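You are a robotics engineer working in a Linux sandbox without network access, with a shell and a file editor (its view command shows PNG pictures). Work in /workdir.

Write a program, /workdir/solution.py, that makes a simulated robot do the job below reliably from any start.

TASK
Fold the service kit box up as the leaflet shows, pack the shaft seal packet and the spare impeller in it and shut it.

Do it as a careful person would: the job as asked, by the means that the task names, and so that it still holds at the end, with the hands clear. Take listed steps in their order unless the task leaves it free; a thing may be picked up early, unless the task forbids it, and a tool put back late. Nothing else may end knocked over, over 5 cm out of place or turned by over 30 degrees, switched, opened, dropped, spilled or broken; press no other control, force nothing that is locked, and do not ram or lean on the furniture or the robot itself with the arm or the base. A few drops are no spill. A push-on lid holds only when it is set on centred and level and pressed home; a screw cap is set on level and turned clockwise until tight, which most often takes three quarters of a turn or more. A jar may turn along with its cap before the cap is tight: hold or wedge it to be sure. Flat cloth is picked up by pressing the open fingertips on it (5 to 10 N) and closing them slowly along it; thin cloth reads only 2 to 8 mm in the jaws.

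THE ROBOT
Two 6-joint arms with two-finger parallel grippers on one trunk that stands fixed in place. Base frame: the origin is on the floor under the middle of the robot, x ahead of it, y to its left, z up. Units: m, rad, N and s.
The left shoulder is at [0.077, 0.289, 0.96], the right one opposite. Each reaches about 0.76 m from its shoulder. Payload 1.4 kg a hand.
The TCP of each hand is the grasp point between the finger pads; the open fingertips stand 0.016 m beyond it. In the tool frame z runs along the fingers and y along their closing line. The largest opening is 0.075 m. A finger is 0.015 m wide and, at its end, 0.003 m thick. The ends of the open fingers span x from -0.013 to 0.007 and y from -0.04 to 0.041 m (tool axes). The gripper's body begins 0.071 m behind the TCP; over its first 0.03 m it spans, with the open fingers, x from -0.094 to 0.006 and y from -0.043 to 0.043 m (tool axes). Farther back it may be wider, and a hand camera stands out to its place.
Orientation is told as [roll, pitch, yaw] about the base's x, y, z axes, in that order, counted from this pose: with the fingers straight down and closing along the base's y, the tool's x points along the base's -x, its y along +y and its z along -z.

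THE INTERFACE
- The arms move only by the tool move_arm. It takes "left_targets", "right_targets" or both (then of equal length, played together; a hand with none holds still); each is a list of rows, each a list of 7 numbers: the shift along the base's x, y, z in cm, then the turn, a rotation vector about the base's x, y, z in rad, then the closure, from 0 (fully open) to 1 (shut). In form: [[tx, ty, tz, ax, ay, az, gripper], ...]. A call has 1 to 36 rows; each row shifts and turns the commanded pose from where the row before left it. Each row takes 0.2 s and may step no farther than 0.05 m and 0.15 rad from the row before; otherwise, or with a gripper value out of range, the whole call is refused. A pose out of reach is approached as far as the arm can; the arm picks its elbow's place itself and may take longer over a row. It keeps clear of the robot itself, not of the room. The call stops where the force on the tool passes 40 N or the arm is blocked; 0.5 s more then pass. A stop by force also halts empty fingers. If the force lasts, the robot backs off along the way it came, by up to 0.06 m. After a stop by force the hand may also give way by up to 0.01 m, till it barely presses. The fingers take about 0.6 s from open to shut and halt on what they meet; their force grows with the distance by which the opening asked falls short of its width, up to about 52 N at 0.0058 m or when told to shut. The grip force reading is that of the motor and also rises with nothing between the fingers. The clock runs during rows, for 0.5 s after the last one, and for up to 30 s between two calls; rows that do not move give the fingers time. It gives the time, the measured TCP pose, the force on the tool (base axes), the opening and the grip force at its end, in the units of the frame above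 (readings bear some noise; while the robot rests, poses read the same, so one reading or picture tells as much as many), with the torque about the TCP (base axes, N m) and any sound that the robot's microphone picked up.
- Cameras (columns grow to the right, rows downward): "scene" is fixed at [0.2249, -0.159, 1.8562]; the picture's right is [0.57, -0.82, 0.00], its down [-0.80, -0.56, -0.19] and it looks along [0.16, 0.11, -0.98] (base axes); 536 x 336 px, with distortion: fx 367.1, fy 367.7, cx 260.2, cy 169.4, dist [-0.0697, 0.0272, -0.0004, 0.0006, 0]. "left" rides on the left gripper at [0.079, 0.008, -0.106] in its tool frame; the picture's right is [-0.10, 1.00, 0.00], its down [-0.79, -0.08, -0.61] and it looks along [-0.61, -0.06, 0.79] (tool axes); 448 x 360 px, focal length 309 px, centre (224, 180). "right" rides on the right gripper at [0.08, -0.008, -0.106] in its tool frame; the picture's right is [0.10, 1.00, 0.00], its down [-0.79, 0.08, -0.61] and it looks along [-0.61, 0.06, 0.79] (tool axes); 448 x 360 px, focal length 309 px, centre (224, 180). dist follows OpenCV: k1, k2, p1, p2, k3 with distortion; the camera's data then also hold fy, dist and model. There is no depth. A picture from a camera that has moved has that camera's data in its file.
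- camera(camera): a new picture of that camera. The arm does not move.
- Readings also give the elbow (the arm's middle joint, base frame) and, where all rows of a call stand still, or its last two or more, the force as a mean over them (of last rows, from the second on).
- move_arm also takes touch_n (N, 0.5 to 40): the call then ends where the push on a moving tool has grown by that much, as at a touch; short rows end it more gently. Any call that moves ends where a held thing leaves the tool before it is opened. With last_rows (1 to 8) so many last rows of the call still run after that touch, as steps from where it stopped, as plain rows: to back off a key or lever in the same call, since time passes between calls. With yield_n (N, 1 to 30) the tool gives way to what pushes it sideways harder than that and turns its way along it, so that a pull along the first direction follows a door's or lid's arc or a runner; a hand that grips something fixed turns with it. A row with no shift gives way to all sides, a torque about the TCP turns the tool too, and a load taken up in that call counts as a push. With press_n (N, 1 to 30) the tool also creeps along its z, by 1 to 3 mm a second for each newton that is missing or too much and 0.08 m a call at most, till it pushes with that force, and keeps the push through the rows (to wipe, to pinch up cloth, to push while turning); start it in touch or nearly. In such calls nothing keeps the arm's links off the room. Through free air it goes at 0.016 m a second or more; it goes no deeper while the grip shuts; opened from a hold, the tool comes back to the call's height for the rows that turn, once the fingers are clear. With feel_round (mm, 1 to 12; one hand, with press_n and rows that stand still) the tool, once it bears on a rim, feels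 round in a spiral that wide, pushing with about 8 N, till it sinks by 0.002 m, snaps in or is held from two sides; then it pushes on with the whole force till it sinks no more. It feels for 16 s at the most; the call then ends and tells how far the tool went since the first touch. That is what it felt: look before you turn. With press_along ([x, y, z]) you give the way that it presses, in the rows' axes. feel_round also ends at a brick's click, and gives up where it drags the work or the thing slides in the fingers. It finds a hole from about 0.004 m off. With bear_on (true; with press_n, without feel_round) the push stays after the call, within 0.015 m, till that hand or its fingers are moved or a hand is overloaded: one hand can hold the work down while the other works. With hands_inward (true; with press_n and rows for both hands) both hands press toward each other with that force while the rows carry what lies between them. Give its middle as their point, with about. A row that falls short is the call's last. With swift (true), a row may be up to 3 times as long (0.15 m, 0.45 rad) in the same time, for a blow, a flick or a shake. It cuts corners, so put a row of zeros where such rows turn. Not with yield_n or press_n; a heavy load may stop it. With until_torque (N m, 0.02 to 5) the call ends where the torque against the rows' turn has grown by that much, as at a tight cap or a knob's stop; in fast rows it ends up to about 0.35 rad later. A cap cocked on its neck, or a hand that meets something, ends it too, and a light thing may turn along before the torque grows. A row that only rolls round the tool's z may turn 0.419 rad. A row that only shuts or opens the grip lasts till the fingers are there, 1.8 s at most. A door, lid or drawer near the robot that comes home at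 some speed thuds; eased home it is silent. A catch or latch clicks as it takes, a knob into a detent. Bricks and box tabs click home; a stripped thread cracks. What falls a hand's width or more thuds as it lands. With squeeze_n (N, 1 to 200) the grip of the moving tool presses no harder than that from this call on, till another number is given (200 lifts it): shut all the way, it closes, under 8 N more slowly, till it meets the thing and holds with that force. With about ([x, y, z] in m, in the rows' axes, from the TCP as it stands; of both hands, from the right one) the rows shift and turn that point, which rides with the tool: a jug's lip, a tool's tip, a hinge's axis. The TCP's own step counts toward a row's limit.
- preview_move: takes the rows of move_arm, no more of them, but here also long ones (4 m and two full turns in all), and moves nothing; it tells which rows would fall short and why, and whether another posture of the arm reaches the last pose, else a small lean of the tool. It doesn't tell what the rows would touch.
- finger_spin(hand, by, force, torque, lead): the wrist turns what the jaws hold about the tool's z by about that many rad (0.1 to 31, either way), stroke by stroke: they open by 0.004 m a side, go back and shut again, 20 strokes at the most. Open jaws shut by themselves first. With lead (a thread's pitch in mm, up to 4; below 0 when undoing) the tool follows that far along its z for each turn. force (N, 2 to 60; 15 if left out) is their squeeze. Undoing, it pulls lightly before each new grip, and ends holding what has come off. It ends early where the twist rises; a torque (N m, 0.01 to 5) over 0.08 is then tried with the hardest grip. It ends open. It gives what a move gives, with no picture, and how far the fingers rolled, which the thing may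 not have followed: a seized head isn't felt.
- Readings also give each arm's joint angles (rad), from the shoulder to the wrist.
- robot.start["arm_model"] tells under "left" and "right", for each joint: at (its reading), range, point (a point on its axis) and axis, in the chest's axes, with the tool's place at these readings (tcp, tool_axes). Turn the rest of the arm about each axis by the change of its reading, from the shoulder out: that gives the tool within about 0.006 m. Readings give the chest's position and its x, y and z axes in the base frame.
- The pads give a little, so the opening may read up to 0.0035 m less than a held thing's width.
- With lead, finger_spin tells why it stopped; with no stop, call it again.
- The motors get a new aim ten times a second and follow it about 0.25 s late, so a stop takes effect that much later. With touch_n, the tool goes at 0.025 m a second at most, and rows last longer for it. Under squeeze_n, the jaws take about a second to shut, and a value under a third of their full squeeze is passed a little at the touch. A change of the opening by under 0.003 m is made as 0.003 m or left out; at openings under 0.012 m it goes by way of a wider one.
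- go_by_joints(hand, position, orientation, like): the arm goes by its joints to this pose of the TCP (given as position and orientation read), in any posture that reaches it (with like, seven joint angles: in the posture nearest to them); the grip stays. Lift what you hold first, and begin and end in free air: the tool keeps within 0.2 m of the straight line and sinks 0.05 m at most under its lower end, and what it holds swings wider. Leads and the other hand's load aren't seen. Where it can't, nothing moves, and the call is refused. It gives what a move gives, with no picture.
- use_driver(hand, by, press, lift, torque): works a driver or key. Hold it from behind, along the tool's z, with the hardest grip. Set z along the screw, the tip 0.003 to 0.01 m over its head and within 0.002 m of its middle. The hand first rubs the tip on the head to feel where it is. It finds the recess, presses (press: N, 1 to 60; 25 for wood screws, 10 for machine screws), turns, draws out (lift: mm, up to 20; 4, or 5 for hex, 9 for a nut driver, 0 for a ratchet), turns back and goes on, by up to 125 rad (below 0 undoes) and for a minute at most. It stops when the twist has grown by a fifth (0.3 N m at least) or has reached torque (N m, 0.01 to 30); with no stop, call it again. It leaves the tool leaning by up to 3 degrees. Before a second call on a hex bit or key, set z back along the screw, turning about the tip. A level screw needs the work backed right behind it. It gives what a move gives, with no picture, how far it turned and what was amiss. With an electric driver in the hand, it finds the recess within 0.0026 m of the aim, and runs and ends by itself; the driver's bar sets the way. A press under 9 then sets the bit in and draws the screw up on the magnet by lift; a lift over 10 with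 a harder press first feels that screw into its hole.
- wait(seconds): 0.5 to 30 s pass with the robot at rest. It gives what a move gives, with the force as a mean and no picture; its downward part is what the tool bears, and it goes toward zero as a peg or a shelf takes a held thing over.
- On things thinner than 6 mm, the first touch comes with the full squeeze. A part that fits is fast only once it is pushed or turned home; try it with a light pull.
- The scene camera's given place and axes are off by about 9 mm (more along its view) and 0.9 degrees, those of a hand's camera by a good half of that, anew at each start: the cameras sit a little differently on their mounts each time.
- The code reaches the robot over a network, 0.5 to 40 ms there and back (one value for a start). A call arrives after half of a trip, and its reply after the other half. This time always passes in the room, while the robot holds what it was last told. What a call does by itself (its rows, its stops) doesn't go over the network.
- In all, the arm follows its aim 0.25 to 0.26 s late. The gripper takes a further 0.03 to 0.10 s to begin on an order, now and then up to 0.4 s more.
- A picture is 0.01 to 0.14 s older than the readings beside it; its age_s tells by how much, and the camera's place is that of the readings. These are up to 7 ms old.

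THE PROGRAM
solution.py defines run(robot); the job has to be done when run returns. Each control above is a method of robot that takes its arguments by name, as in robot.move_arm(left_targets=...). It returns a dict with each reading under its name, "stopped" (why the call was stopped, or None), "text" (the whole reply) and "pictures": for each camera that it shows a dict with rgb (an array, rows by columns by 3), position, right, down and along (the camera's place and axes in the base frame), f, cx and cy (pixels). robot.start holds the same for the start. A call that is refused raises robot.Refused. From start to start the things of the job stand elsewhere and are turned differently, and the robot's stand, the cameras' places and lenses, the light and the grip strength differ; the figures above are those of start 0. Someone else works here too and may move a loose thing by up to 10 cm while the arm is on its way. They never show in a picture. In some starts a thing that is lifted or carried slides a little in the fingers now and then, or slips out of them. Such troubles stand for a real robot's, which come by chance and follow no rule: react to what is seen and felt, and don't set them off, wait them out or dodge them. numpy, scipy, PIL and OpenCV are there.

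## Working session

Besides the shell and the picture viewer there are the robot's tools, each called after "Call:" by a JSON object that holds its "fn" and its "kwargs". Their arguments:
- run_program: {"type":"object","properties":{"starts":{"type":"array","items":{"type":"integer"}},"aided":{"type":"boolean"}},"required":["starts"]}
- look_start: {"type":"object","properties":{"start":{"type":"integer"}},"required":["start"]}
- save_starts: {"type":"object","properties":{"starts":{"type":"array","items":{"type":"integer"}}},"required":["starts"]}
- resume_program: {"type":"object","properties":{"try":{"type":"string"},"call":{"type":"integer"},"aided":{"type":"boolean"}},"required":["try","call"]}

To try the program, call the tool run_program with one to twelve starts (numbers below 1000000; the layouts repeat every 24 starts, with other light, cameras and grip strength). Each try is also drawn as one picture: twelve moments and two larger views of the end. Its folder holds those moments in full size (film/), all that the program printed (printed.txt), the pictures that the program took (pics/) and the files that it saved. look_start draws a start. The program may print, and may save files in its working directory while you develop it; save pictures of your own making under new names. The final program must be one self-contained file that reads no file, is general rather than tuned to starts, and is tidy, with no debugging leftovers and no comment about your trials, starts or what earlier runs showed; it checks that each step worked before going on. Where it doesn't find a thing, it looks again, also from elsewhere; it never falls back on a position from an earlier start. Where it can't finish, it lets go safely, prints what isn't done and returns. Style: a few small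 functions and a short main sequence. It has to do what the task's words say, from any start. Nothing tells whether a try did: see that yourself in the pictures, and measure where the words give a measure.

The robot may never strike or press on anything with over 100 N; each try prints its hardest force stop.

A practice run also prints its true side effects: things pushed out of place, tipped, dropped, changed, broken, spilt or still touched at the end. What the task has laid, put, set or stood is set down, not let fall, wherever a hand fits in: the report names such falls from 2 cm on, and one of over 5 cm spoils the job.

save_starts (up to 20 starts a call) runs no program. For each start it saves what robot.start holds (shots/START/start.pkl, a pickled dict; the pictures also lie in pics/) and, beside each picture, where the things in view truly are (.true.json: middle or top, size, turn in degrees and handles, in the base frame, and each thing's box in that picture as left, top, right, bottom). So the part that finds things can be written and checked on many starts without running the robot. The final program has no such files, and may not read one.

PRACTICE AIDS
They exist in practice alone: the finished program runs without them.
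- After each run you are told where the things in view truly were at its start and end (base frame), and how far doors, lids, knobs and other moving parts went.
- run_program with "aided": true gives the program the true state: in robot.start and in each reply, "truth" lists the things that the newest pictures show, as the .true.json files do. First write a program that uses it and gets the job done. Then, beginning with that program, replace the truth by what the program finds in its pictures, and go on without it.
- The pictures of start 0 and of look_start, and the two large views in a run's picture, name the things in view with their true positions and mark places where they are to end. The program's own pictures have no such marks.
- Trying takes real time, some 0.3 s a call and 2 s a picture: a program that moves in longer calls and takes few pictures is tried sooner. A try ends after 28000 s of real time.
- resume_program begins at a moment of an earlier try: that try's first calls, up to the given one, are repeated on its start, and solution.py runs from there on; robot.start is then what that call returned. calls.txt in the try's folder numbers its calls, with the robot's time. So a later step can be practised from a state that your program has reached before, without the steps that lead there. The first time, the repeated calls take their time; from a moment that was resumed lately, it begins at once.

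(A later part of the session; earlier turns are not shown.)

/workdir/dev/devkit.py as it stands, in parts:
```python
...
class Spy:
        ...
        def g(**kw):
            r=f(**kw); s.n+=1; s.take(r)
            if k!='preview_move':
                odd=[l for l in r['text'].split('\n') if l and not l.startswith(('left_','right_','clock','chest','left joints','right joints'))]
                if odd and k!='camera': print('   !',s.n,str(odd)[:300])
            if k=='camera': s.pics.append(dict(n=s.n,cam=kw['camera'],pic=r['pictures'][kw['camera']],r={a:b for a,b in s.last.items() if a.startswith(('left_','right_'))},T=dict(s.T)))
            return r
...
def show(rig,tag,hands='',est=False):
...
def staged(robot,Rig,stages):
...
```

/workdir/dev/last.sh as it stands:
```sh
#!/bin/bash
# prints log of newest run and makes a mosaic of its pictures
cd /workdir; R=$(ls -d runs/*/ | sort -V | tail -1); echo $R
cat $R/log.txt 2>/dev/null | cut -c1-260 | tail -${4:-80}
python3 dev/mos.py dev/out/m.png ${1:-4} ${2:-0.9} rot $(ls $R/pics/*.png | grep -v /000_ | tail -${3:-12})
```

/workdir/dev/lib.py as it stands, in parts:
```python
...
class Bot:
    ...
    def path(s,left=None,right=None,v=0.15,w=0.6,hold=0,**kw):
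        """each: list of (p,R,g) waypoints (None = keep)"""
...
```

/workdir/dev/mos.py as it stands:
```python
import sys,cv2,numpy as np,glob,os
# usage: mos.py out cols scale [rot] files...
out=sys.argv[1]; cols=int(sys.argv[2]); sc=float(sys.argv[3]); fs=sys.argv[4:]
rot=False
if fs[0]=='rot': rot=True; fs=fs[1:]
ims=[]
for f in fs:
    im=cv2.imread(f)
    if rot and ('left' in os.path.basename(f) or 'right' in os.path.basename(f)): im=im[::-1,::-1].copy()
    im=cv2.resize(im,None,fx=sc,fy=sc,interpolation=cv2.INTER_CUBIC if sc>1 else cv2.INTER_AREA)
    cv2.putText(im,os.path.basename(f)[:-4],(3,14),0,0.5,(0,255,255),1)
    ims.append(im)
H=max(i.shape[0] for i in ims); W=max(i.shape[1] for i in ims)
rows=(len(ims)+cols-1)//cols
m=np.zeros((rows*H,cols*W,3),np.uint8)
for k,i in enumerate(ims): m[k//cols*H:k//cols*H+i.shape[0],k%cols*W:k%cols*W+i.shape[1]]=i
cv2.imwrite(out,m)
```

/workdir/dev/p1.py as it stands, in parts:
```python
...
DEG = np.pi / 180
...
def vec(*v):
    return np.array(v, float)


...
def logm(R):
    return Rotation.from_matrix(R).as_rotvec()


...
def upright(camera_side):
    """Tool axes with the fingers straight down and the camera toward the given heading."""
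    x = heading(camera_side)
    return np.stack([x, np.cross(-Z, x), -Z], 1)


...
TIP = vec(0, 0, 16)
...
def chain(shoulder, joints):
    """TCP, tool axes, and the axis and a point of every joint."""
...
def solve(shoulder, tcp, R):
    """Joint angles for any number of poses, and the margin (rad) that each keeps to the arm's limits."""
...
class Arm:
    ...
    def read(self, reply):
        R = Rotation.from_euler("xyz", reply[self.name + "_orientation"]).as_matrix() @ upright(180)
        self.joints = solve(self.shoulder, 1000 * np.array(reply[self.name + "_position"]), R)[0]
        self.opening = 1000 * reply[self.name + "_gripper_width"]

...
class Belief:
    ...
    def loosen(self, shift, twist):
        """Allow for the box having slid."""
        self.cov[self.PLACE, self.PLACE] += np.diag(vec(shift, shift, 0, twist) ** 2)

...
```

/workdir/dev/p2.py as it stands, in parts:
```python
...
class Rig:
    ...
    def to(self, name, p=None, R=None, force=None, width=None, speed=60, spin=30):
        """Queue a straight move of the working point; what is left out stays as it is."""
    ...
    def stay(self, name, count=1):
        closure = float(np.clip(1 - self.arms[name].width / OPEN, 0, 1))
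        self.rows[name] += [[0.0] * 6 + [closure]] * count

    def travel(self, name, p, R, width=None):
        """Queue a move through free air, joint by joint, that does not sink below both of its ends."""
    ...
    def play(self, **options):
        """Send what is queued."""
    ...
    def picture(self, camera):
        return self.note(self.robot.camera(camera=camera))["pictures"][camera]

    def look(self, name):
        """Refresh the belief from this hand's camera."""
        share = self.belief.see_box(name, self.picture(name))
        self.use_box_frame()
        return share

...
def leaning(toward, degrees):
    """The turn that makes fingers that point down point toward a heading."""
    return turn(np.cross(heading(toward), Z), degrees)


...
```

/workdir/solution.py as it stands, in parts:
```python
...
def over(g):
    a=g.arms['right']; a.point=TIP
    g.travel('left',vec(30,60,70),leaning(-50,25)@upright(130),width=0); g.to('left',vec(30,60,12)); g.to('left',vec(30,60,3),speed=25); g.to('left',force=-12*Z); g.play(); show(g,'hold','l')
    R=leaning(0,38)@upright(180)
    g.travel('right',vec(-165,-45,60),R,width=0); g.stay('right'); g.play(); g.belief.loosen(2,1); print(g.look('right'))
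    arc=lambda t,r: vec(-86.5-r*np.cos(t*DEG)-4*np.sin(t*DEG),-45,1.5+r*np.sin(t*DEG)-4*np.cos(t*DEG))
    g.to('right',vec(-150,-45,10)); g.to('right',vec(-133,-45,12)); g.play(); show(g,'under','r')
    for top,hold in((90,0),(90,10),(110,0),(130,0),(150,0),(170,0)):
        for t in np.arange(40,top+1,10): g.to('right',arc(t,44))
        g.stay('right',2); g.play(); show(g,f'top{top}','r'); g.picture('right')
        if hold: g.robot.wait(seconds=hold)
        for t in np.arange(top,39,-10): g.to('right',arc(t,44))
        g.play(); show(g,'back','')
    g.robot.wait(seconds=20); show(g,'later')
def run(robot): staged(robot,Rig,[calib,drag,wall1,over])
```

```bash
cd /workdir; python3 - <<'E'
s=open('solution.py').read()
s=s.replace("def run(robot): staged(robot,Rig,[calib,drag,wall1,over])","""def over2(g):
    R=leaning(0,38)@upright(180)
    arc=lambda t,r: vec(-86.5-r*np.cos(t*DEG)-4*np.sin(t*DEG),0,1.5+r*np.sin(t*DEG)-4*np.cos(t*DEG))
    g.travel('left',vec(30,60,70),leaning(-50,25)@upright(130),width=0); g.to('left',vec(30,60,12)); g.to('left',vec(30,60,3),speed=25); g.to('left',force=-14*Z); g.play(); show(g,'hold','l')
    g.travel('right',vec(-165,0,60),R,width=0); g.stay('right'); g.play(); g.belief.loosen(2,1); print(g.look('right'))
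    g.to('right',vec(-150,0,10)); g.to('right',vec(-136,0,12)); g.play(); show(g,'under','r')
    for top,hold in((70,0),(70,0),(70,25),(100,0),(100,0),(100,0),(100,25),(100,25),(115,0),(115,0),(115,25),(115,0)):
        for t in np.arange(40,top+1,5): g.to('right',arc(t,49),speed=80)
        g.stay('right',2); g.play(); show(g,f'top{top} {hold}','r')
        if hold: g.robot.wait(seconds=hold); show(g,'held')
        for t in np.arange(top,39,-10): g.to('right',arc(t,49))
        g.to('right',vec(-145,0,12)); g.stay('right',2)
        g.play(); show(g,'back','')
def run(robot): staged(robot,Rig,[calib,drag,wall1,over2])""")
open('solution.py','w').write(s)
E
```

```text
(no output)
```

Call:
{"fn": "resume_program", "kwargs": {"try": "023_start21", "call": 71, "aided": true}}

```text
start 21: the program ran to its end; ended at 147 s after 2 calls; force stops 0; side effects: kit box is still touched; picture: runs/025_start21/film.png
truly, at the start (base frame, m): service kit box middle [0.501, 0.055, 0.741], turned 19.0 degrees; shaft seal packet middle [0.767, -0.179, 0.749], turned -83.0 degrees; service kit box inside top [0.5, 0.056, 0.743], turned 19.0 degrees; spare impeller middle [0.632, -0.221, 0.748], turned -42.0 degrees; service kit box lid flap middle [0.407, 0.334, 0.741], turned to 0.0 degrees (shut 90.0, open 0.0); service kit box left front ear middle [0.426, -0.079, 0.741], turned to -0.0 degrees (shut 90.0, open 0.0); service kit box lid middle [0.436, 0.245, 0.741], turned to 0.0 degrees (shut 90.0, open 0.0); service kit box left side middle [0.393, 0.018, 0.741], turned to -0.0 degrees (shut 90.0, open 0.0); service kit box left lid wing middle [0.339, 0.216, 0.741], turned to 0.0 degrees (shut 90.0, open 0.0); service kit box right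 lid wing middle [0.532, 0.281, 0.741], turned to 0.0 degrees (shut 90.0, open 0.0); service kit box inner wall middle [0.552, -0.1, 0.741], turned to -0.0 degrees (shut 90.0, open 0.0); service kit box wall top middle [0.543, -0.072, 0.741], turned to -0.0 degrees (shut 90.0, open 0.0); service kit box front wall middle [0.534, -0.043, 0.741], turned to -0.0 degrees (shut 90.0, open 0.0); service kit box left back ear middle [0.361, 0.116, 0.741], turned to 0.0 degrees (shut 90.0, open 0.0); service kit box back wall middle [0.468, 0.152, 0.741], turned to -0.0 degrees (shut 90.0, open 0.0); service kit box right back ear middle [0.575, 0.188, 0.741], turned to 0.0 degrees (shut 90.0, open 0.0)
truly, at the end (base frame, m): service kit box middle [0.432, 0.099, 0.741], turned 32.0 degrees; shaft seal packet middle [0.767, -0.179, 0.749], turned -83.0 degrees; service kit box inside top [0.431, 0.101, 0.743], turned 32.0 degrees; spare impeller middle [0.632, -0.221, 0.748], turned -42.0 degrees; service kit box back wall middle [0.378, 0.187, 0.741], turned to 0.1 degrees (shut 90.0, open 0.0); service kit box left side middle [0.34, 0.041, 0.756], turned to 32.6 degrees (shut 90.0, open 0.0); service kit box right back ear middle [0.474, 0.246, 0.742], turned to 0.2 degrees (shut 90.0, open 0.0); service kit box right side middle [0.528, 0.159, 0.742], turned to 0.2 degrees (shut 90.0, open 0.0); service kit box left front ear middle [0.395, -0.045, 0.756], turned to 0.1 degrees (shut 90.0, open 0.0); service kit box left back ear middle [0.286, 0.128, 0.756], turned to 0.2 degrees (shut 90.0, open 0.0); service kit box lid middle [0.325, 0.27, 0.742], turned to -0.1 degrees (shut 90.0, open 0.0); service kit box right lid wing middle [0.41, 0.327, 0.742], turned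 to 0.3 degrees (shut 90.0, open 0.0); service kit box front wall middle [0.487, 0.012, 0.742], turned to 0.2 degrees (shut 90.0, open 0.0); service kit box right front ear middle [0.583, 0.072, 0.742], turned to 0.3 degrees (shut 90.0, open 0.0); service kit box left lid wing middle [0.237, 0.218, 0.742], turned to 0.4 degrees (shut 90.0, open 0.0); service kit box wall top middle [0.503, -0.014, 0.742], turned to 0.2 degrees (shut 90.0, open 0.0)
truly, parts that move: service kit box lid flap turns from 90 (shut) to 0 (open) degrees: 0 at the start, 0 to 0 on the way, 0 at the end; service kit box left front ear turns from 90 (shut) to 0 (open) degrees: -0 at the start, -0 to 0.1 on the way, 0.1 at the end; service kit box lid turns from 90 (shut) to 0 (open) degrees: 0 at the start, -0.1 to 0 on the way, -0.1 at the end; service kit box left side turns from 90 (shut) to 0 (open) degrees: -0 at the start, -0 to 32.6 on the way, 32.6 at the end; service kit box left lid wing turns from 90 (shut) to 0 (open) degrees: 0 at the start, 0 to 0.4 on the way, 0.4 at the end; service kit box right lid wing turns from 90 (shut) to 0 (open) degrees: 0 at the start, 0 to 0.3 on the way, 0.3 at the end; service kit box inner wall turns from 90 (shut) to 0 (open) degrees: -0 at the start, -0 to -0 on the way, -0 at the end; service kit box wall top turns from 90 (shut) to 0 (open) degrees: -0 at the start, -0 to 0.2 on the way, 0.2 at the end
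```

```bash
cd /workdir; dev/last.sh
```

```text
runs/025_start21/
resume (np.float64(0.0003000000000000294), '/workdir/dev/ck/023_start21_wall1.key')
[72 145s] hold l:[31.2 62.4  3.3] P[  0.5  -0.3 -15.8] w0.0 g12.8 box[432  99 741] 32 t0 s-=33
   ! 73 ["right hand out of reach, approached as far as the arm can: row 9 (row 9: the arm would meet the robot's body; short by 0.024 m and 0.052 rad)"]
Traceback (most recent call last):
  File "/workdir/dev/devkit.py", line 52, in staged
    f(rig); spy.take(spy.wait(seconds=0.5)); show(rig,'== '+f.__name__,est=True)
    ~^^^^^
  File "solution.py", line 74, in over2
    g.travel('right',vec(-165,0,60),R,width=0); g.stay('right'); g.play(); g.belief.loosen(2,1); print(g.look('right'))
                                                                 ~~~~~~^^
  File "/workdir/dev/p2.py", line 74, in play
    raise Stuck("a move was cut short: " + str(reply["stopped"] or reply["text"][:300]))
p1.Stuck: a move was cut short: clock: 147.2
left_position: [0.4237, 0.1672, 0.7559]
left_orientation: [0.053, -0.4, -0.372]
left_contact_force: [-1.5, 1.0, 18.7]
left_ft_torque: [-0.05, -0.03, 0.02]
left_gripper_width: 0.0
left_grasp_force: 12.9
left_joint angles: [0.374, 0.579, 0.0, 2.065, 0.099, 1.625, 0.002]
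left_elbow: [0.213

[73 147s] failed l:[31.  62.3  3.2] P[  0.4  -0.3 -15.7] w0.0 g12.9 r:[-161.1  -22.4   68.4] P[ 0.3  0.1 -0.5] w0.0 g44.7 box[432  99 741] 32 t0 s-=33 | est[437.7  85.7 741.1  30.5] s-=32ls: cannot access 'runs/025_start21//pics/*.png': No such file or directory
Traceback (most recent call last):
  File "/workdir/dev/mos.py", line 13, in <module>
    H=max(i.shape[0] for i in ims); W=max(i.shape[1] for i in ims)
ValueError: max() iterable argument is empty
```

```bash
cd /workdir; python3 - <<'E'
s=open('solution.py').read()
i=s.index('def over2')
s=s[:i]+s[i:].replace("DEG),0,1.5","DEG),-40,1.5").replace("-165,0,60","-165,-45,60").replace("-150,0,10","-150,-45,10").replace("-136,0,12","-136,-45,12").replace("-145,0,12","-145,-45,12")
open('solution.py','w').write(s)
E
```

```text
(no output)
```

Call:
{"fn": "resume_program", "kwargs": {"try": "023_start21", "call": 71, "aided": true}}

```text
start 21: the program ran to its end; ended at 330 s after 33 calls; force stops 0; side effects: kit box is still touched; picture: runs/026_start21/film.png
truly, at the start (base frame, m): service kit box middle [0.501, 0.055, 0.741], turned 19.0 degrees; shaft seal packet middle [0.767, -0.179, 0.749], turned -83.0 degrees; service kit box inside top [0.5, 0.056, 0.743], turned 19.0 degrees; spare impeller middle [0.632, -0.221, 0.748], turned -42.0 degrees; service kit box lid flap middle [0.407, 0.334, 0.741], turned to 0.0 degrees (shut 90.0, open 0.0); service kit box left front ear middle [0.426, -0.079, 0.741], turned to -0.0 degrees (shut 90.0, open 0.0); service kit box lid middle [0.436, 0.245, 0.741], turned to 0.0 degrees (shut 90.0, open 0.0); service kit box left side middle [0.393, 0.018, 0.741], turned to -0.0 degrees (shut 90.0, open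 0.0); service kit box left lid wing middle [0.339, 0.216, 0.741], turned to 0.0 degrees (shut 90.0, open 0.0); service kit box right lid wing middle [0.532, 0.281, 0.741], turned to 0.0 degrees (shut 90.0, open 0.0); service kit box inner wall middle [0.552, -0.1, 0.741], turned to -0.0 degrees (shut 90.0, open 0.0); service kit box wall top middle [0.543, -0.072, 0.741], turned to -0.0 degrees (shut 90.0, open 0.0); service kit box front wall middle [0.534, -0.043, 0.741], turned to -0.0 degrees (shut 90.0, open 0.0); service kit box left back ear middle [0.361, 0.116, 0.741], turned to 0.0 degrees (shut 90.0, open 0.0); service kit box back wall middle [0.468, 0.152, 0.741], turned to -0.0 degrees (shut 90.0, open 0.0); service kit box right back ear middle [0.575, 0.188, 0.741], turned to 0.0 degrees (shut 90.0, open 0.0)
truly, at the end (base frame, m): service kit box middle [0.437, 0.1, 0.741], turned 33.0 degrees; shaft seal packet middle [0.767, -0.179, 0.749], turned -83.0 degrees; service kit box inside top [0.436, 0.101, 0.743], turned 33.0 degrees; spare impeller middle [0.632, -0.221, 0.748], turned -42.0 degrees; service kit box back wall middle [0.38, 0.186, 0.741], turned to 0.1 degrees (shut 90.0, open 0.0); service kit box left side middle [0.349, 0.042, 0.76], turned to 45.2 degrees (shut 90.0, open 0.0); service kit box left front ear middle [0.405, -0.044, 0.76], turned to 0.1 degrees (shut 90.0, open 0.0); service kit box right back ear middle [0.475, 0.248, 0.742], turned to 0.3 degrees (shut 90.0, open 0.0); service kit box right side middle [0.531, 0.162, 0.742], turned to 0.2 degrees (shut 90.0, open 0.0); service kit box left back ear middle [0.292, 0.128, 0.76], turned to 0.1 degrees (shut 90.0, open 0.0); service kit box lid middle [0.326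, 0.268, 0.742], turned to -0.1 degrees (shut 90.0, open 0.0); service kit box right lid wing middle [0.41, 0.327, 0.742], turned to 0.2 degrees (shut 90.0, open 0.0); service kit box front wall middle [0.493, 0.014, 0.742], turned to 0.1 degrees (shut 90.0, open 0.0); service kit box right front ear middle [0.587, 0.076, 0.742], turned to 0.2 degrees (shut 90.0, open 0.0); service kit box wall top middle [0.51, -0.011, 0.742], turned to 0.2 degrees (shut 90.0, open 0.0); service kit box left lid wing middle [0.239, 0.215, 0.742], turned to 0.3 degrees (shut 90.0, open 0.0)
truly, parts that move: service kit box lid flap turns from 90 (shut) to 0 (open) degrees: 0 at the start, 0 to 0 on the way, 0 at the end; service kit box left front ear turns from 90 (shut) to 0 (open) degrees: -0 at the start, -0 to 0.1 on the way, 0.1 at the end; service kit box lid turns from 90 (shut) to 0 (open) degrees: 0 at the start, -0.1 to 0 on the way, -0.1 at the end; service kit box left side turns from 90 (shut) to 0 (open) degrees: -0 at the start, -0 to 103.5 on the way, 45.2 at the end; service kit box left lid wing turns from 90 (shut) to 0 (open) degrees: 0 at the start, 0 to 0.4 on the way, 0.3 at the end; service kit box right lid wing turns from 90 (shut) to 0 (open) degrees: 0 at the start, 0 to 0.3 on the way, 0.2 at the end; service kit box inner wall turns from 90 (shut) to 0 (open) degrees: -0 at the start, -0 to -0 on the way, -0 at the end; service kit box wall top turns from 90 (shut) to 0 (open) degrees: -0 at the start, -0 to 0.2 on the way, 0.2 at the end
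```

```bash
cd /workdir; dev/last.sh
```

```text
runs/026_start21/
resume (np.float64(0.0003000000000000294), '/workdir/dev/ck/023_start21_wall1.key')
[72 145s] hold l:[30.4 61.7  3.3] P[  0.6  -0.3 -16.1] w0.0 g12.8 box[432  99 741] 32 t0 s-=33
0.8256880733944955
[75 149s] under r:[-135.2  -43.7   11.5] P[ 0.5 -0.1 -0.7] w0.0 g45.5 box[432  99 741] 32 t0 s-=33
[76 152s] top70 0 r:[-123.8  -42.8   35.1] P[ 2.4  0.2 -0.5] w0.0 g45.3 box[432  99 741] 32 t0 s-=49
[77 154s] back box[432  99 741] 32 t0 s-=33
[78 157s] top70 0 r:[-123.6  -42.7   35.7] P[ 2.3  0.2 -0.5] w0.0 g45.6 box[432  99 741] 32 t0 s-=50
[79 159s] back box[432  99 741] 32 t0 s-=33
[80 162s] top70 25 r:[-123.7  -43.6   34.8] P[ 2.5  0.4 -0.8] w0.0 g45.2 box[433  99 741] 32 t0 s-=49
[81 187s] held box[433 100 741] 32 t0 s-=50
[82 189s] back box[433 100 741] 32 t0 s-=33
[83 193s] top100 0 r:[-101.4  -42.9   45.2] P[ 6.3  0.8 -6.1] w0.0 g45.4 box[434 100 741] 32 t0 s-=76
[84 196s] back box[434 100 741] 32 t0 s-=37
[85 200s] top100 0 r:[-94.7 -41.   44.3] P[ 3.1  0.2 -2.5] w0.0 g44.9 box[434 100 741] 32 t0 s-=84
[86 203s] back box[434 100 741] 32 t0 s-=40
[87 207s] top100 0 r:[-93.9 -40.4  44.5] P[ 2.5  0.  -2. ] w0.0 g45.5 box[434 100 741] 32 t0 s-=84
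[88 210s] back box[434 100 741] 32 t0 s-=43
[89 213s] top100 25 r:[-94.2 -39.9  45.2] P[ 3.  -0.  -2.5] w0.0 g45.3 box[434 100 741] 32 t0 s-=84
[90 239s] held box[435 100 741] 33 t0 s-=84
[91 242s] back box[435 100 741] 33 t0 s-=49
[92 245s] top100 25 r:[-92.8 -39.8  44.8] P[ 2.5 -0.1 -2.2] w0.0 g45.4 box[435 100 741] 33 t0 s-=84
[93 271s] held box[435 100 741] 33 t0 s-=85
[94 274s] back box[435 100 741] 33 t0 s-=49
[95 278s] top115 0 r:[-84.9 -40.5  37.9] P[ 1.6 -0.2  0.1] w0.0 g45.4 box[435 100 741] 33 t0 s-=94
[96 281s] back box[436 100 741] 33 t0 s-=52
[97 286s] top115 0 r:[-84.3 -41.1  38.2] P[ 2.1 -0.  -0.7] w0.0 g44.6 box[436 100 741] 33 t0 s-=95
[98 289s] back box[436 100 741] 33 t0 s-=53
[99 293s] top115 25 r:[-84.  -41.2  38.9] P[ 2.1 -0.  -0.8] w0.0 g45.1 box[436 100 741] 33 t0 s-=95
[100 319s] held box[437 100 741] 33 t0 s-=95
[101 322s] back box[437 100 741] 33 t0 s-=55
[102 326s] top115 0 r:[-67.8 -39.3  54.3] P[ 2.2  0.2 -4.2] w0.0 g45.9 box[437 100 741] 33 t0 s-=104
[103 329s] back box[437 100 741] 33 t0 s-=45
[104 330s] == over2 box[437 100 741] 33 t0 s-=45 | est[437.8  84.8 741.2  31.1] s-=32
```

```bash
cd /workdir; python3 - <<'E'
s=open('solution.py').read()
s=s.replace("def run(robot): staged(robot,Rig,[calib,drag,wall1,over2])","""def over3(g):
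    R=leaning(0,30)@upright(180)
    arc=lambda t,r: vec(-86.5-r*np.cos(t*DEG)-4*np.sin(t*DEG),-40,1.5+r*np.sin(t*DEG)-4*np.cos(t*DEG))
    tan=lambda t: vec(np.sin(t*DEG),0,np.cos(t*DEG))
    g.travel('left',vec(40,70,70),leaning(-80,25)@upright(100),width=0); g.to('left',vec(40,70,12)); g.to('left',vec(40,70,3),speed=25); g.to('left',force=-16*Z); g.play(); show(g,'hold','l')
    g.travel('right',vec(-165,-45,60),R,width=0); g.stay('right'); g.play(); g.belief.loosen(2,1); print(g.look('right'))
    g.to('right',vec(-150,-45,10)); g.to('right',vec(-132,-45,14)); g.play(); show(g,'under','r')
    for t in np.arange(40,181,10):
        g.to('right',arc(t,45),force=min(1+t/30,5)*tan(t),speed=80); g.stay('right')
        g.play(); show(g,f't{t} {arc(t,45)}','r')
        if t%30==0: g.picture('right')
    g.robot.wait(seconds=8); show(g,'held')
    for t in np.arange(170,59,-10): g.to('right',arc(t,47),force=0*Z)
    g.to('right',vec(-145,-45,22)); g.stay('right',2)
    g.play(); show(g,'back',''); g.picture('right')
def run(robot): staged(robot,Rig,[calib,drag,wall1,over3])""")
open('solution.py','w').write(s)
E
```

```text
(no output)
```

Call:
{"fn": "resume_program", "kwargs": {"try": "023_start21", "call": 71, "aided": true}}

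```text
start 21: the program ran to its end; ended at 177 s after 28 calls; force stops 0; side effects: kit box is still touched; picture: runs/027_start21/film.png
truly, at the start (base frame, m): service kit box middle [0.501, 0.055, 0.741], turned 19.0 degrees; shaft seal packet middle [0.767, -0.179, 0.749], turned -83.0 degrees; service kit box inside top [0.5, 0.056, 0.743], turned 19.0 degrees; spare impeller middle [0.632, -0.221, 0.748], turned -42.0 degrees; service kit box lid flap middle [0.407, 0.334, 0.741], turned to 0.0 degrees (shut 90.0, open 0.0); service kit box left front ear middle [0.426, -0.079, 0.741], turned to -0.0 degrees (shut 90.0, open 0.0); service kit box lid middle [0.436, 0.245, 0.741], turned to 0.0 degrees (shut 90.0, open 0.0); service kit box left side middle [0.393, 0.018, 0.741], turned to -0.0 degrees (shut 90.0, open 0.0); service kit box left lid wing middle [0.339, 0.216, 0.741], turned to 0.0 degrees (shut 90.0, open 0.0); service kit box right lid wing middle [0.532, 0.281, 0.741], turned to 0.0 degrees (shut 90.0, open 0.0); service kit box inner wall middle [0.552, -0.1, 0.741], turned to -0.0 degrees (shut 90.0, open 0.0); service kit box wall top middle [0.543, -0.072, 0.741], turned to -0.0 degrees (shut 90.0, open 0.0); service kit box front wall middle [0.534, -0.043, 0.741], turned to -0.0 degrees (shut 90.0, open 0.0); service kit box left back ear middle [0.361, 0.116, 0.741], turned to 0.0 degrees (shut 90.0, open 0.0); service kit box back wall middle [0.468, 0.152, 0.741], turned to -0.0 degrees (shut 90.0, open 0.0); service kit box right back ear middle [0.575, 0.188, 0.741], turned to 0.0 degrees (shut 90.0, open 0.0)
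truly, at the end (base frame, m): service kit box middle [0.433, 0.099, 0.741], turned 32.0 degrees; shaft seal packet middle [0.767, -0.179, 0.749], turned -83.0 degrees; service kit box inside top [0.433, 0.101, 0.743], turned 32.0 degrees; spare impeller middle [0.632, -0.221, 0.748], turned -42.0 degrees; service kit box back wall middle [0.378, 0.186, 0.742], turned to 0.3 degrees (shut 90.0, open 0.0); service kit box left front ear middle [0.397, -0.037, 0.77], turned to -41.8 degrees (shut 90.0, open 0.0); service kit box left side middle [0.362, 0.054, 0.768], turned to 94.9 degrees (shut 90.0, open 0.0); service kit box right side middle [0.529, 0.16, 0.742], turned to 0.2 degrees (shut 90.0, open 0.0); service kit box lid middle [0.325, 0.269, 0.742], turned to -0.3 degrees (shut 90.0, open 0.0); service kit box left back ear middle [0.295, 0.124, 0.77], turned to -41.8 degrees (shut 90.0, open 0.0); service kit box front wall middle [0.489, 0.012, 0.742], turned to -0.0 degrees (shut 90.0, open 0.0); service kit box wall top middle [0.505, -0.013, 0.742], turned to 0.1 degrees (shut 90.0, open 0.0); service kit box right front ear middle [0.584, 0.073, 0.742], turned to 0.1 degrees (shut 90.0, open 0.0); service kit box inner wall middle [0.521, -0.038, 0.742], turned to -0.1 degrees (shut 90.0, open 0.0); service kit box left lid wing middle [0.237, 0.217, 0.742], turned to 0.3 degrees (shut 90.0, open 0.0); service kit box lid flap middle [0.275, 0.348, 0.742], turned to 0.6 degrees (shut 90.0, open 0.0)
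truly, parts that move: service kit box lid flap turns from 90 (shut) to 0 (open) degrees: 0 at the start, 0 to 0.6 on the way, 0.6 at the end; service kit box left front ear turns from 90 (shut) to 0 (open) degrees: -0 at the start, -74.8 to 0.1 on the way, -41.8 at the end; service kit box lid turns from 90 (shut) to 0 (open) degrees: 0 at the start, -0.3 to 0 on the way, -0.3 at the end; service kit box left side turns from 90 (shut) to 0 (open) degrees: -0 at the start, -0 to 159.8 on the way, 94.9 at the end; service kit box left lid wing turns from 90 (shut) to 0 (open) degrees: 0 at the start, 0 to 0.4 on the way, 0.3 at the end; service kit box right lid wing turns from 90 (shut) to 0 (open) degrees: 0 at the start, 0 to 0.3 on the way, 0.3 at the end; service kit box inner wall turns from 90 (shut) to 0 (open) degrees: -0 at the start, -0.1 to -0 on the way, -0.1 at the end; service kit box wall top turns from 90 (shut) to 0 (open) degrees: -0 at the start, -0 to 0.2 on the way, 0.1 at the end
```

```bash
cd /workdir; dev/last.sh
```

```text
runs/027_start21/
resume (np.float64(0.0003000000000000294), '/workdir/dev/ck/023_start21_wall1.key')
[72 144s] hold l:[40.3 72.4  3. ] P[  0.4  -0.7 -19.4] w0.0 g12.8 box[432  99 741] 32 t0 s-=33
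0.9468085106382979
[75 149s] under r:[-138.9  -45.    10. ] P[ 0.3 -0.3  0.6] w0.0 g45.8 box[432  99 741] 32 t0 s-=31
[76 150s] t40 [-123.5  -40.    27.4] r:[-124.3  -43.3   27. ] P[1.5 0.6 2.2] w0.0 g45.5 box[432  99 741] 32 t0 s-=54
[77 151s] t50 [-118.5  -40.    33.4] r:[-117.   -42.9   34.1] P[1.8 0.6 2.1] w0.0 g45.6 box[432  99 742] 32 t0 s-=62
[78 152s] t60 [-112.5  -40.    38.5] r:[-109.8  -42.9   40.7] P[2.7 0.7 0.8] w0.0 g45.3 box[432  99 744] 32 t2 s-=70 bk=2 be+=2
[80 153s] t70 [-105.6  -40.    42.4] r:[-101.9  -42.8   43.6] P[2.9 0.6 0.7] w0.0 g45.8 box[433  99 744] 32 t2 s-=79 bk=2 be+=2
[81 154s] t80 [-98.3 -40.   45.1] r:[-93.5 -43.2  44.7] P[2.9 0.6 1. ] w0.0 g45.4 box[433  99 744] 32 t2 s-=88 bk=2 be+=2
[82 155s] t90 [-90.5 -40.   46.5] r:[-84.5 -42.1  46.9] P[3.2 0.5 0.3] w0.0 g44.8 box[433  99 741] 32 t0 s-=97 be+=2
[84 156s] t100 [-82.6 -40.   46.5] r:[-71.4 -38.4  52.4] P[ 3.  0. -1.] w0.0 g45.8 box[433  99 741] 32 t0 s-=106 be+=2
[85 157s] t110 [-74.9 -40.   45.2] r:[-62.4 -38.1  50.8] P[ 2.8 -0.  -1.4] w0.0 g45.1 box[433  99 741] 32 t0 s-=115 be+=2
[86 158s] t120 [-67.5 -40.   42.5] r:[-54.7 -38.2  46.5] P[ 2.4 -0.1 -1.5] w0.0 g45.1 box[433  99 741] 32 t0 s-=124 be+=2
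[88 158s] t130 [-60.6 -40.   38.5] r:[-49.7 -38.1  42.2] P[ 1.5 -0.2 -1.7] w0.0 g44.9 box[433  99 741] 32 t0 s-=132 be+=2
[89 159s] t140 [-54.6 -40.   33.5] r:[-46.2 -38.1  38.8] P[ 2.5 -0.  -4.2] w0.0 g45.2 box[433  99 741] 32 t0 fe-=-4 s-=136 be-=-4 be+=2
[90 160s] t150 [-49.5 -40.   27.5] r:[-44.  -38.1  35.8] P[ 3.5  0.2 -7. ] w0.0 g45.4 box[433  99 741] 32 t0 fe-=-12 s-=140 be-=-12 be+=2
[92 161s] t160 [-45.6 -40.   20.6] r:[-41.5 -38.2  31.8] P[ 4.6  0.6 -9.9] w0.0 g44.8 box[433  99 741] 32 t0 fe-=-22 s-=145 be-=-22 be+=2
[93 162s] t170 [-42.9 -40.   13.3] r:[-39.9 -37.7  29. ] P[  5.7   0.8 -13.1] w0.0 g45.4 box[433  99 741] 32 t0 fe-=-32 s-=148 be-=-32 be+=2
[94 163s] t180 [-41.5 -40.    5.5] r:[-37.5 -37.4  23.7] P[  5.    0.8 -13.8] w0.0 g45.5 box[433  99 741] 32 t0 fe-=-57 s-=155 be-=-56 be+=2
[96 172s] held box[433  99 741] 32 t0 fe-=-75 s-=160 be-=-75 be+=2
[97 176s] back box[433  99 741] 32 t0 fe-=-42 s-=95 be-=-42 be+=2
[99 177s] == over3 box[433  99 741] 32 t0 fe-=-42 s-=95 be-=-42 be+=2 | est[438.   85.  741.2  31.1] s-=32
```

View /workdir/runs/027_start21/film.png

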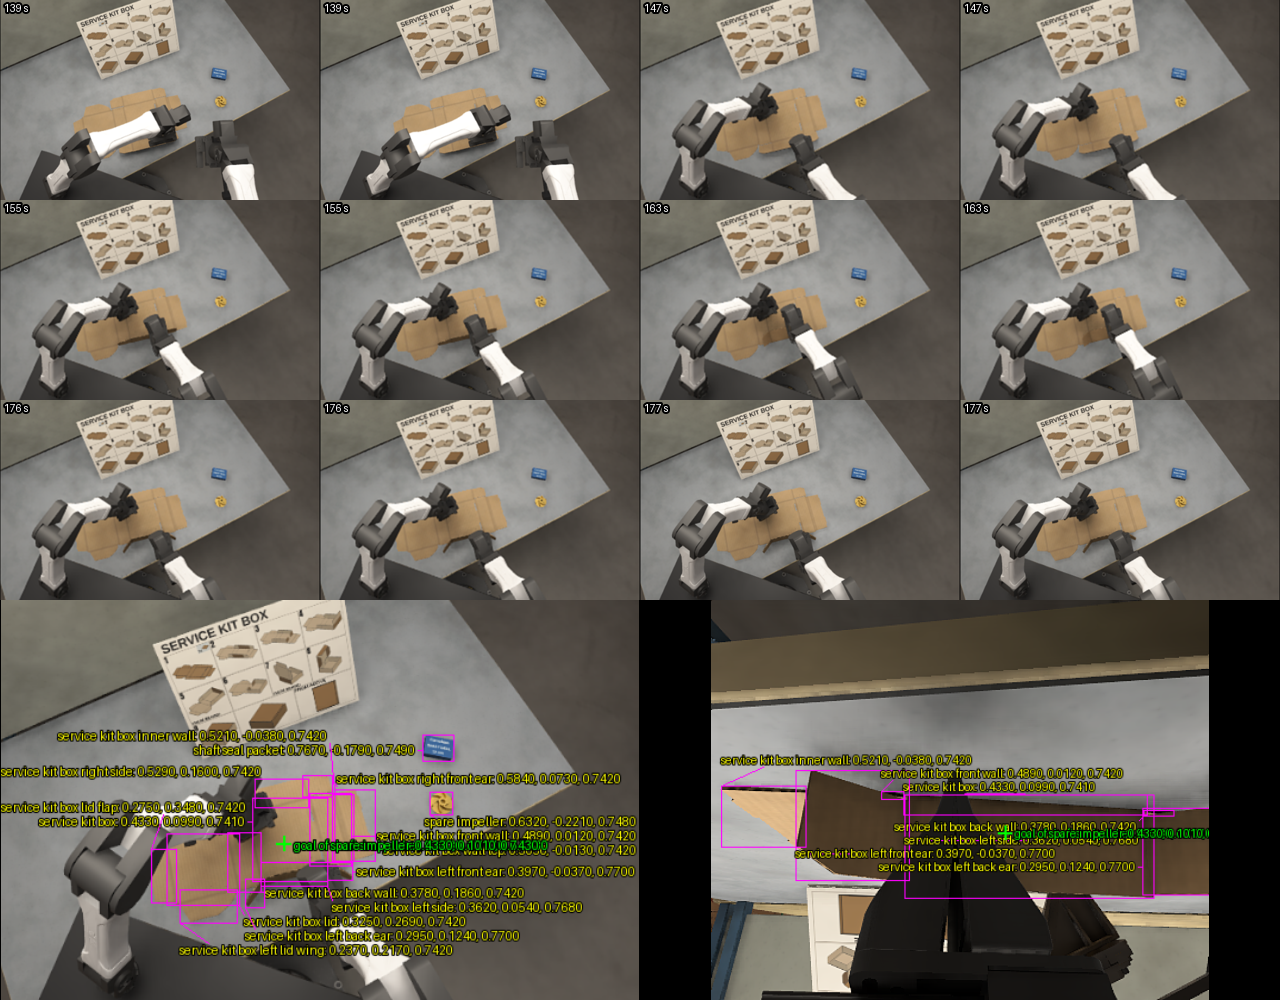

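View /workdir/dev/out/m.png

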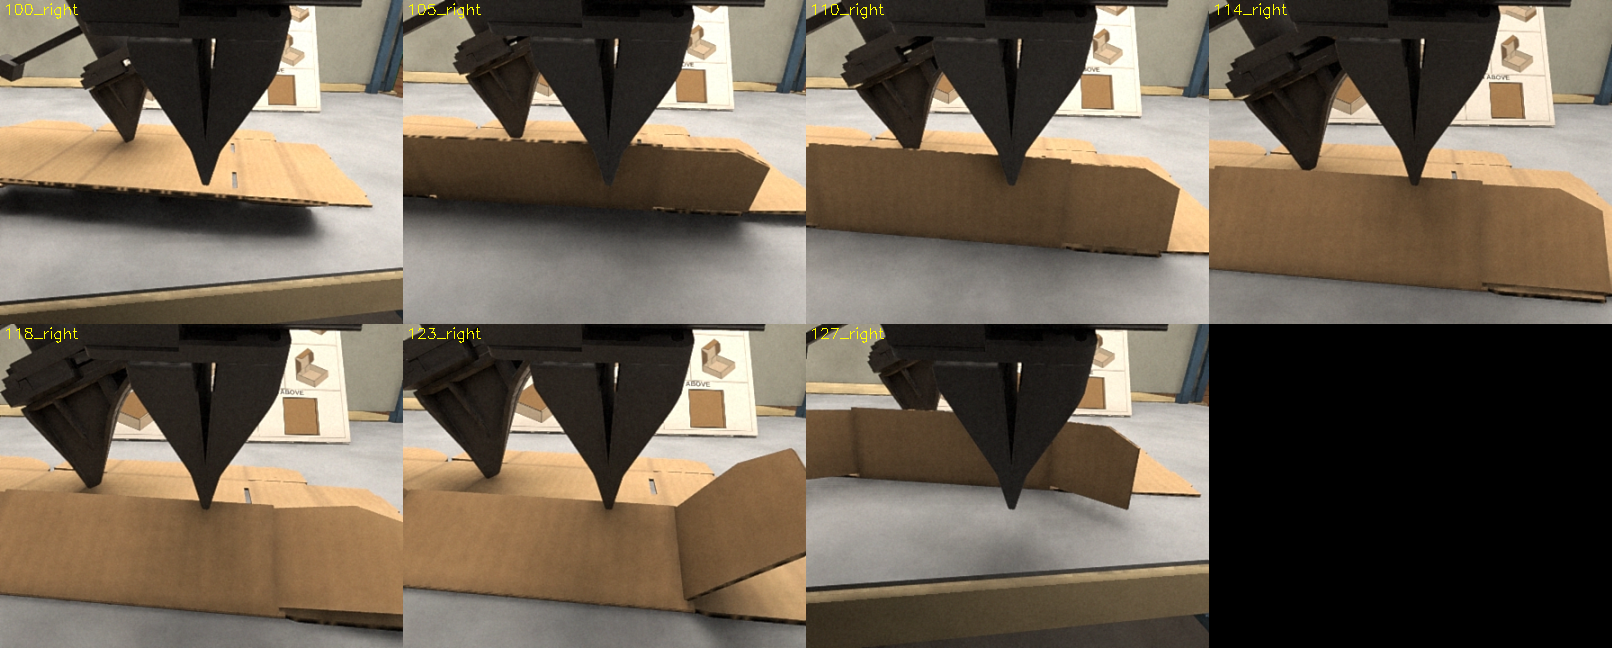

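```bash
cd /workdir; cat dev/rect.py; python3 dev/rect.py; ls -t dev/out | head -3
```

```text
import pickle,json,glob,numpy as np,cv2
def project(pic,P):
    d=P-pic['position']; x=d@pic['right']; y=d@pic['down']; z=d@pic['along']
    z=np.where(z>1e-3,z,1e-3)
    x=x/z;y=y/z
    if 'dist' in pic:
        k1,k2,p1,p2,k3=pic['dist']; r2=x*x+y*y; f=1+k1*r2+k2*r2*r2+k3*r2**3
        x,y=x*f+2*p1*x*y+p2*(r2+2*x*x), y*f+p1*(r2+2*y*y)+2*p2*x*y
    return np.stack([pic['f']*x+pic['cx'],pic.get('fy',pic['f'])*y+pic['cy']],-1)
if __name__=='__main__':
    ims=[]
    res=0.004
    X,Y=np.meshgrid(np.arange(1.0,-0.1,-res),np.arange(0.75,-0.45,-res),indexing='ij')
    P=np.stack([X,Y,0*X+0.741],-1)
    for s in range(24):
        pic=pickle.load(open(f'shots/{s}/start.pkl','rb'))['pictures']['scene']
        uv=project(pic,P).astype(np.float32)
        im=cv2.remap(pic['rgb'],uv[...,0],uv[...,1],cv2.INTER_LINEAR)
        px=lambda x,y:(int((0.75-y)/res),int((1.0-x)/res))
        for y in(0.3,-0.3):
            cv2.circle(im,px(0.06,y),4,(255,0,0),-1); cv2.circle(im,px(0.06,y),int(0.534/res),(255,0,0),1)
        cv2.drawMarker(im,px(0.35,0),(0,255,0),0,8)
        cv2.putText(im,str(s),(5,20),0,0.7,(255,255,0),2)
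        ims.append(im)
    cv2.imwrite('dev/out/m.png',np.vstack([np.hstack(ims[i*6:i*6+6]) for i in range(4)])[...,::-1])
m.png
a.png
```

View /workdir/dev/out/m.png

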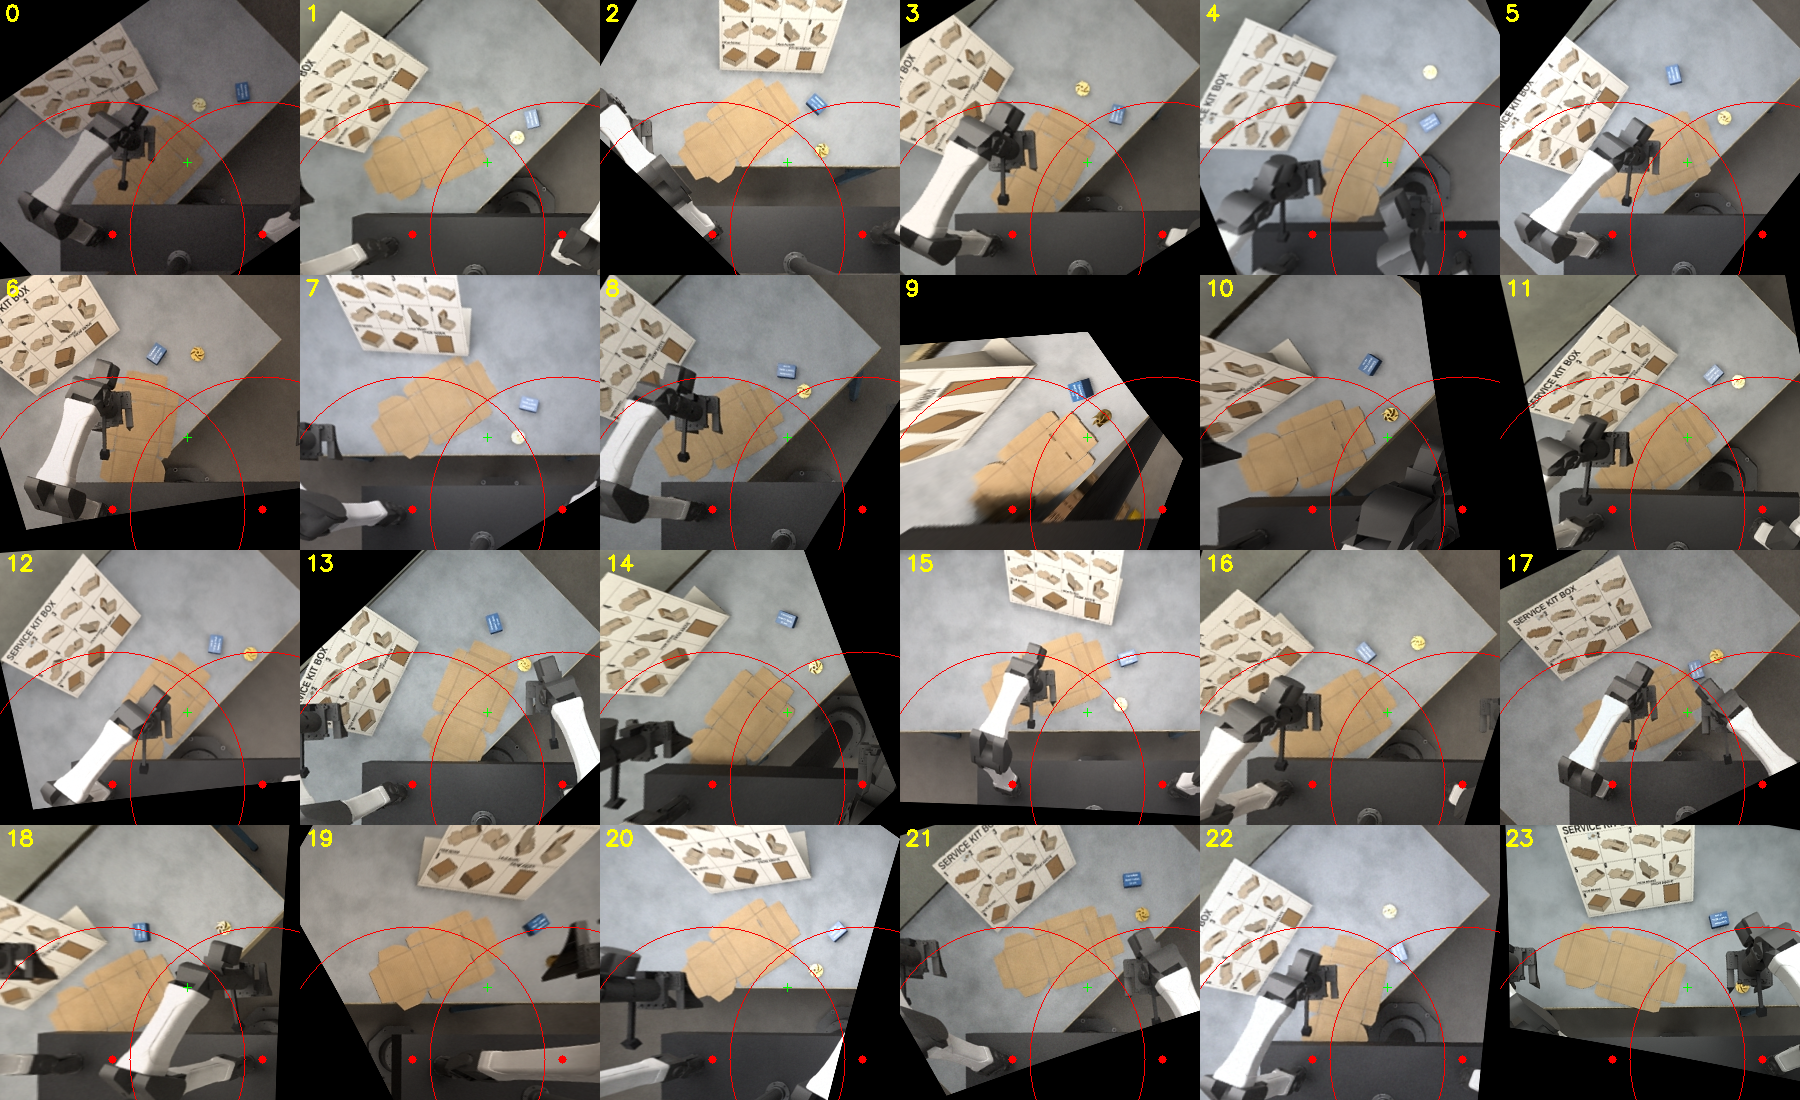

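```bash
cd /workdir; python3 - <<'E'
import json,glob,numpy as np
for s in range(24):
    T={}
    for f in glob.glob(f'shots/{s}/pics/*.true.json'):
        for t in json.load(open(f))['things']: T[t['name']]=t
    b=T.get('service kit box'); 
    def p(n):
        t=T.get(n); return (np.array(t['centre'][:2])*1000).round().astype(int).tolist() if t else None
    print(s,p('service kit box'),b and b['yaw'],p('shaft seal packet'),p('spare impeller'),[n for n in T if 'box' not in n and 'seal' not in n and 'impel' not in n])
E
```

```text
0 [338, 105] 45.0 [613, -237] [562, -62] []
1 [421, 170] 25.0 [524, -183] [451, -123] ['leaflet']
2 [512, 149] 35.0 [584, -113] [399, -137] []
3 [377, 130] 60.0 [538, -136] [641, -2] []
4 [439, 86] 70.0 [528, -173] [729, -173] []
5 [399, 84] 22.0 [713, 63] [543, -140] []
6 [407, 170] 81.0 [666, 104] [670, -58] []
7 [505, 152] 30.0 [485, -172] [357, -129] []
8 [388, 226] 28.0 [597, 11] [521, -56] []
9 [285, 142] 40.0 [557, -2] [445, -78] []
10 [338, 235] 23.0 [645, 43] [451, -30] []
11 [321, 95] 35.0 [615, -89] [589, -188] []
12 [395, 100] 51.0 [613, -101] [574, -241] []
13 [437, 47] 68.0 [704, -27] [544, -149] ['leaflet']
14 [329, 160] 53.0 [714, 13] [527, -103] []
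15 [514, 137] 20.0 [575, -131] [392, -103] []
16 [329, 127] 33.0 [572, 52] [616, -152] []
17 [378, 138] 26.0 [525, -39] [582, -121] []
18 [305, 233] 27.0 [545, 174] [567, -144] ['leaflet']
19 [474, 180] 24.0 [583, -138] [444, -216] []
20 [520, 179] 33.0 [563, -173] [408, -87] []
21 [501, 55] 19.0 [767, -179] [632, -221] []
22 [370, 162] 77.0 [499, -41] [662, -1] []
23 [429, 195] -17.0 [627, -139] [365, -230] []
```

```bash
cd /workdir; cp solution.py dev/exp_over.py; cat > solution.py <<'E'
import sys; sys.path.insert(0,'/workdir/dev')
from p2 import *
from devkit import *
import re
def rows_between(P):
    return [[*map(float,(b[0]-a[0])/10),*map(float,logm(b[1]@a[1].T)),1.0] for a,b in zip(P,P[1:])]
def probe(g):
    rng=np.random.default_rng(0); out=[]
    g.travel('left',vec(250,520,1000),upright(220),width=0); g.travel('right',vec(400,-150,900),upright(200),width=0); g.play()
    a=g.arms['right']; cur=chain(a.shoulder,a.sent)[:2]; t0=time.time()
    while len(out)<260:
        p=vec(rng.uniform(120,300),rng.uniform(-250,250),rng.uniform(745,900)); az=np.arctan2(p[1]+300,p[0]+100-60)/DEG
        R=leaning(az+rng.uniform(-80,80),rng.uniform(0,55))@upright(az+180+rng.uniform(-70,70))
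        P=[(p+X*s-R@TIP,R) for s in np.linspace(200,0,11)]
        if min(solve(a.shoulder,*q)[1] for q in P)<0.04: continue
        r=g.robot.r.preview_move(right_targets=rows_between([cur]+P))
        if len(out)<6: print(r['text'][:600])
        out.append(dict(P=P,text=r['text']))
    print(time.time()-t0); pickle.dump(out,open('/workdir/dev/probe_body.pkl','wb'))
def run(robot): staged(robot,Rig,[probe])
E
```

```text
(no output)
```

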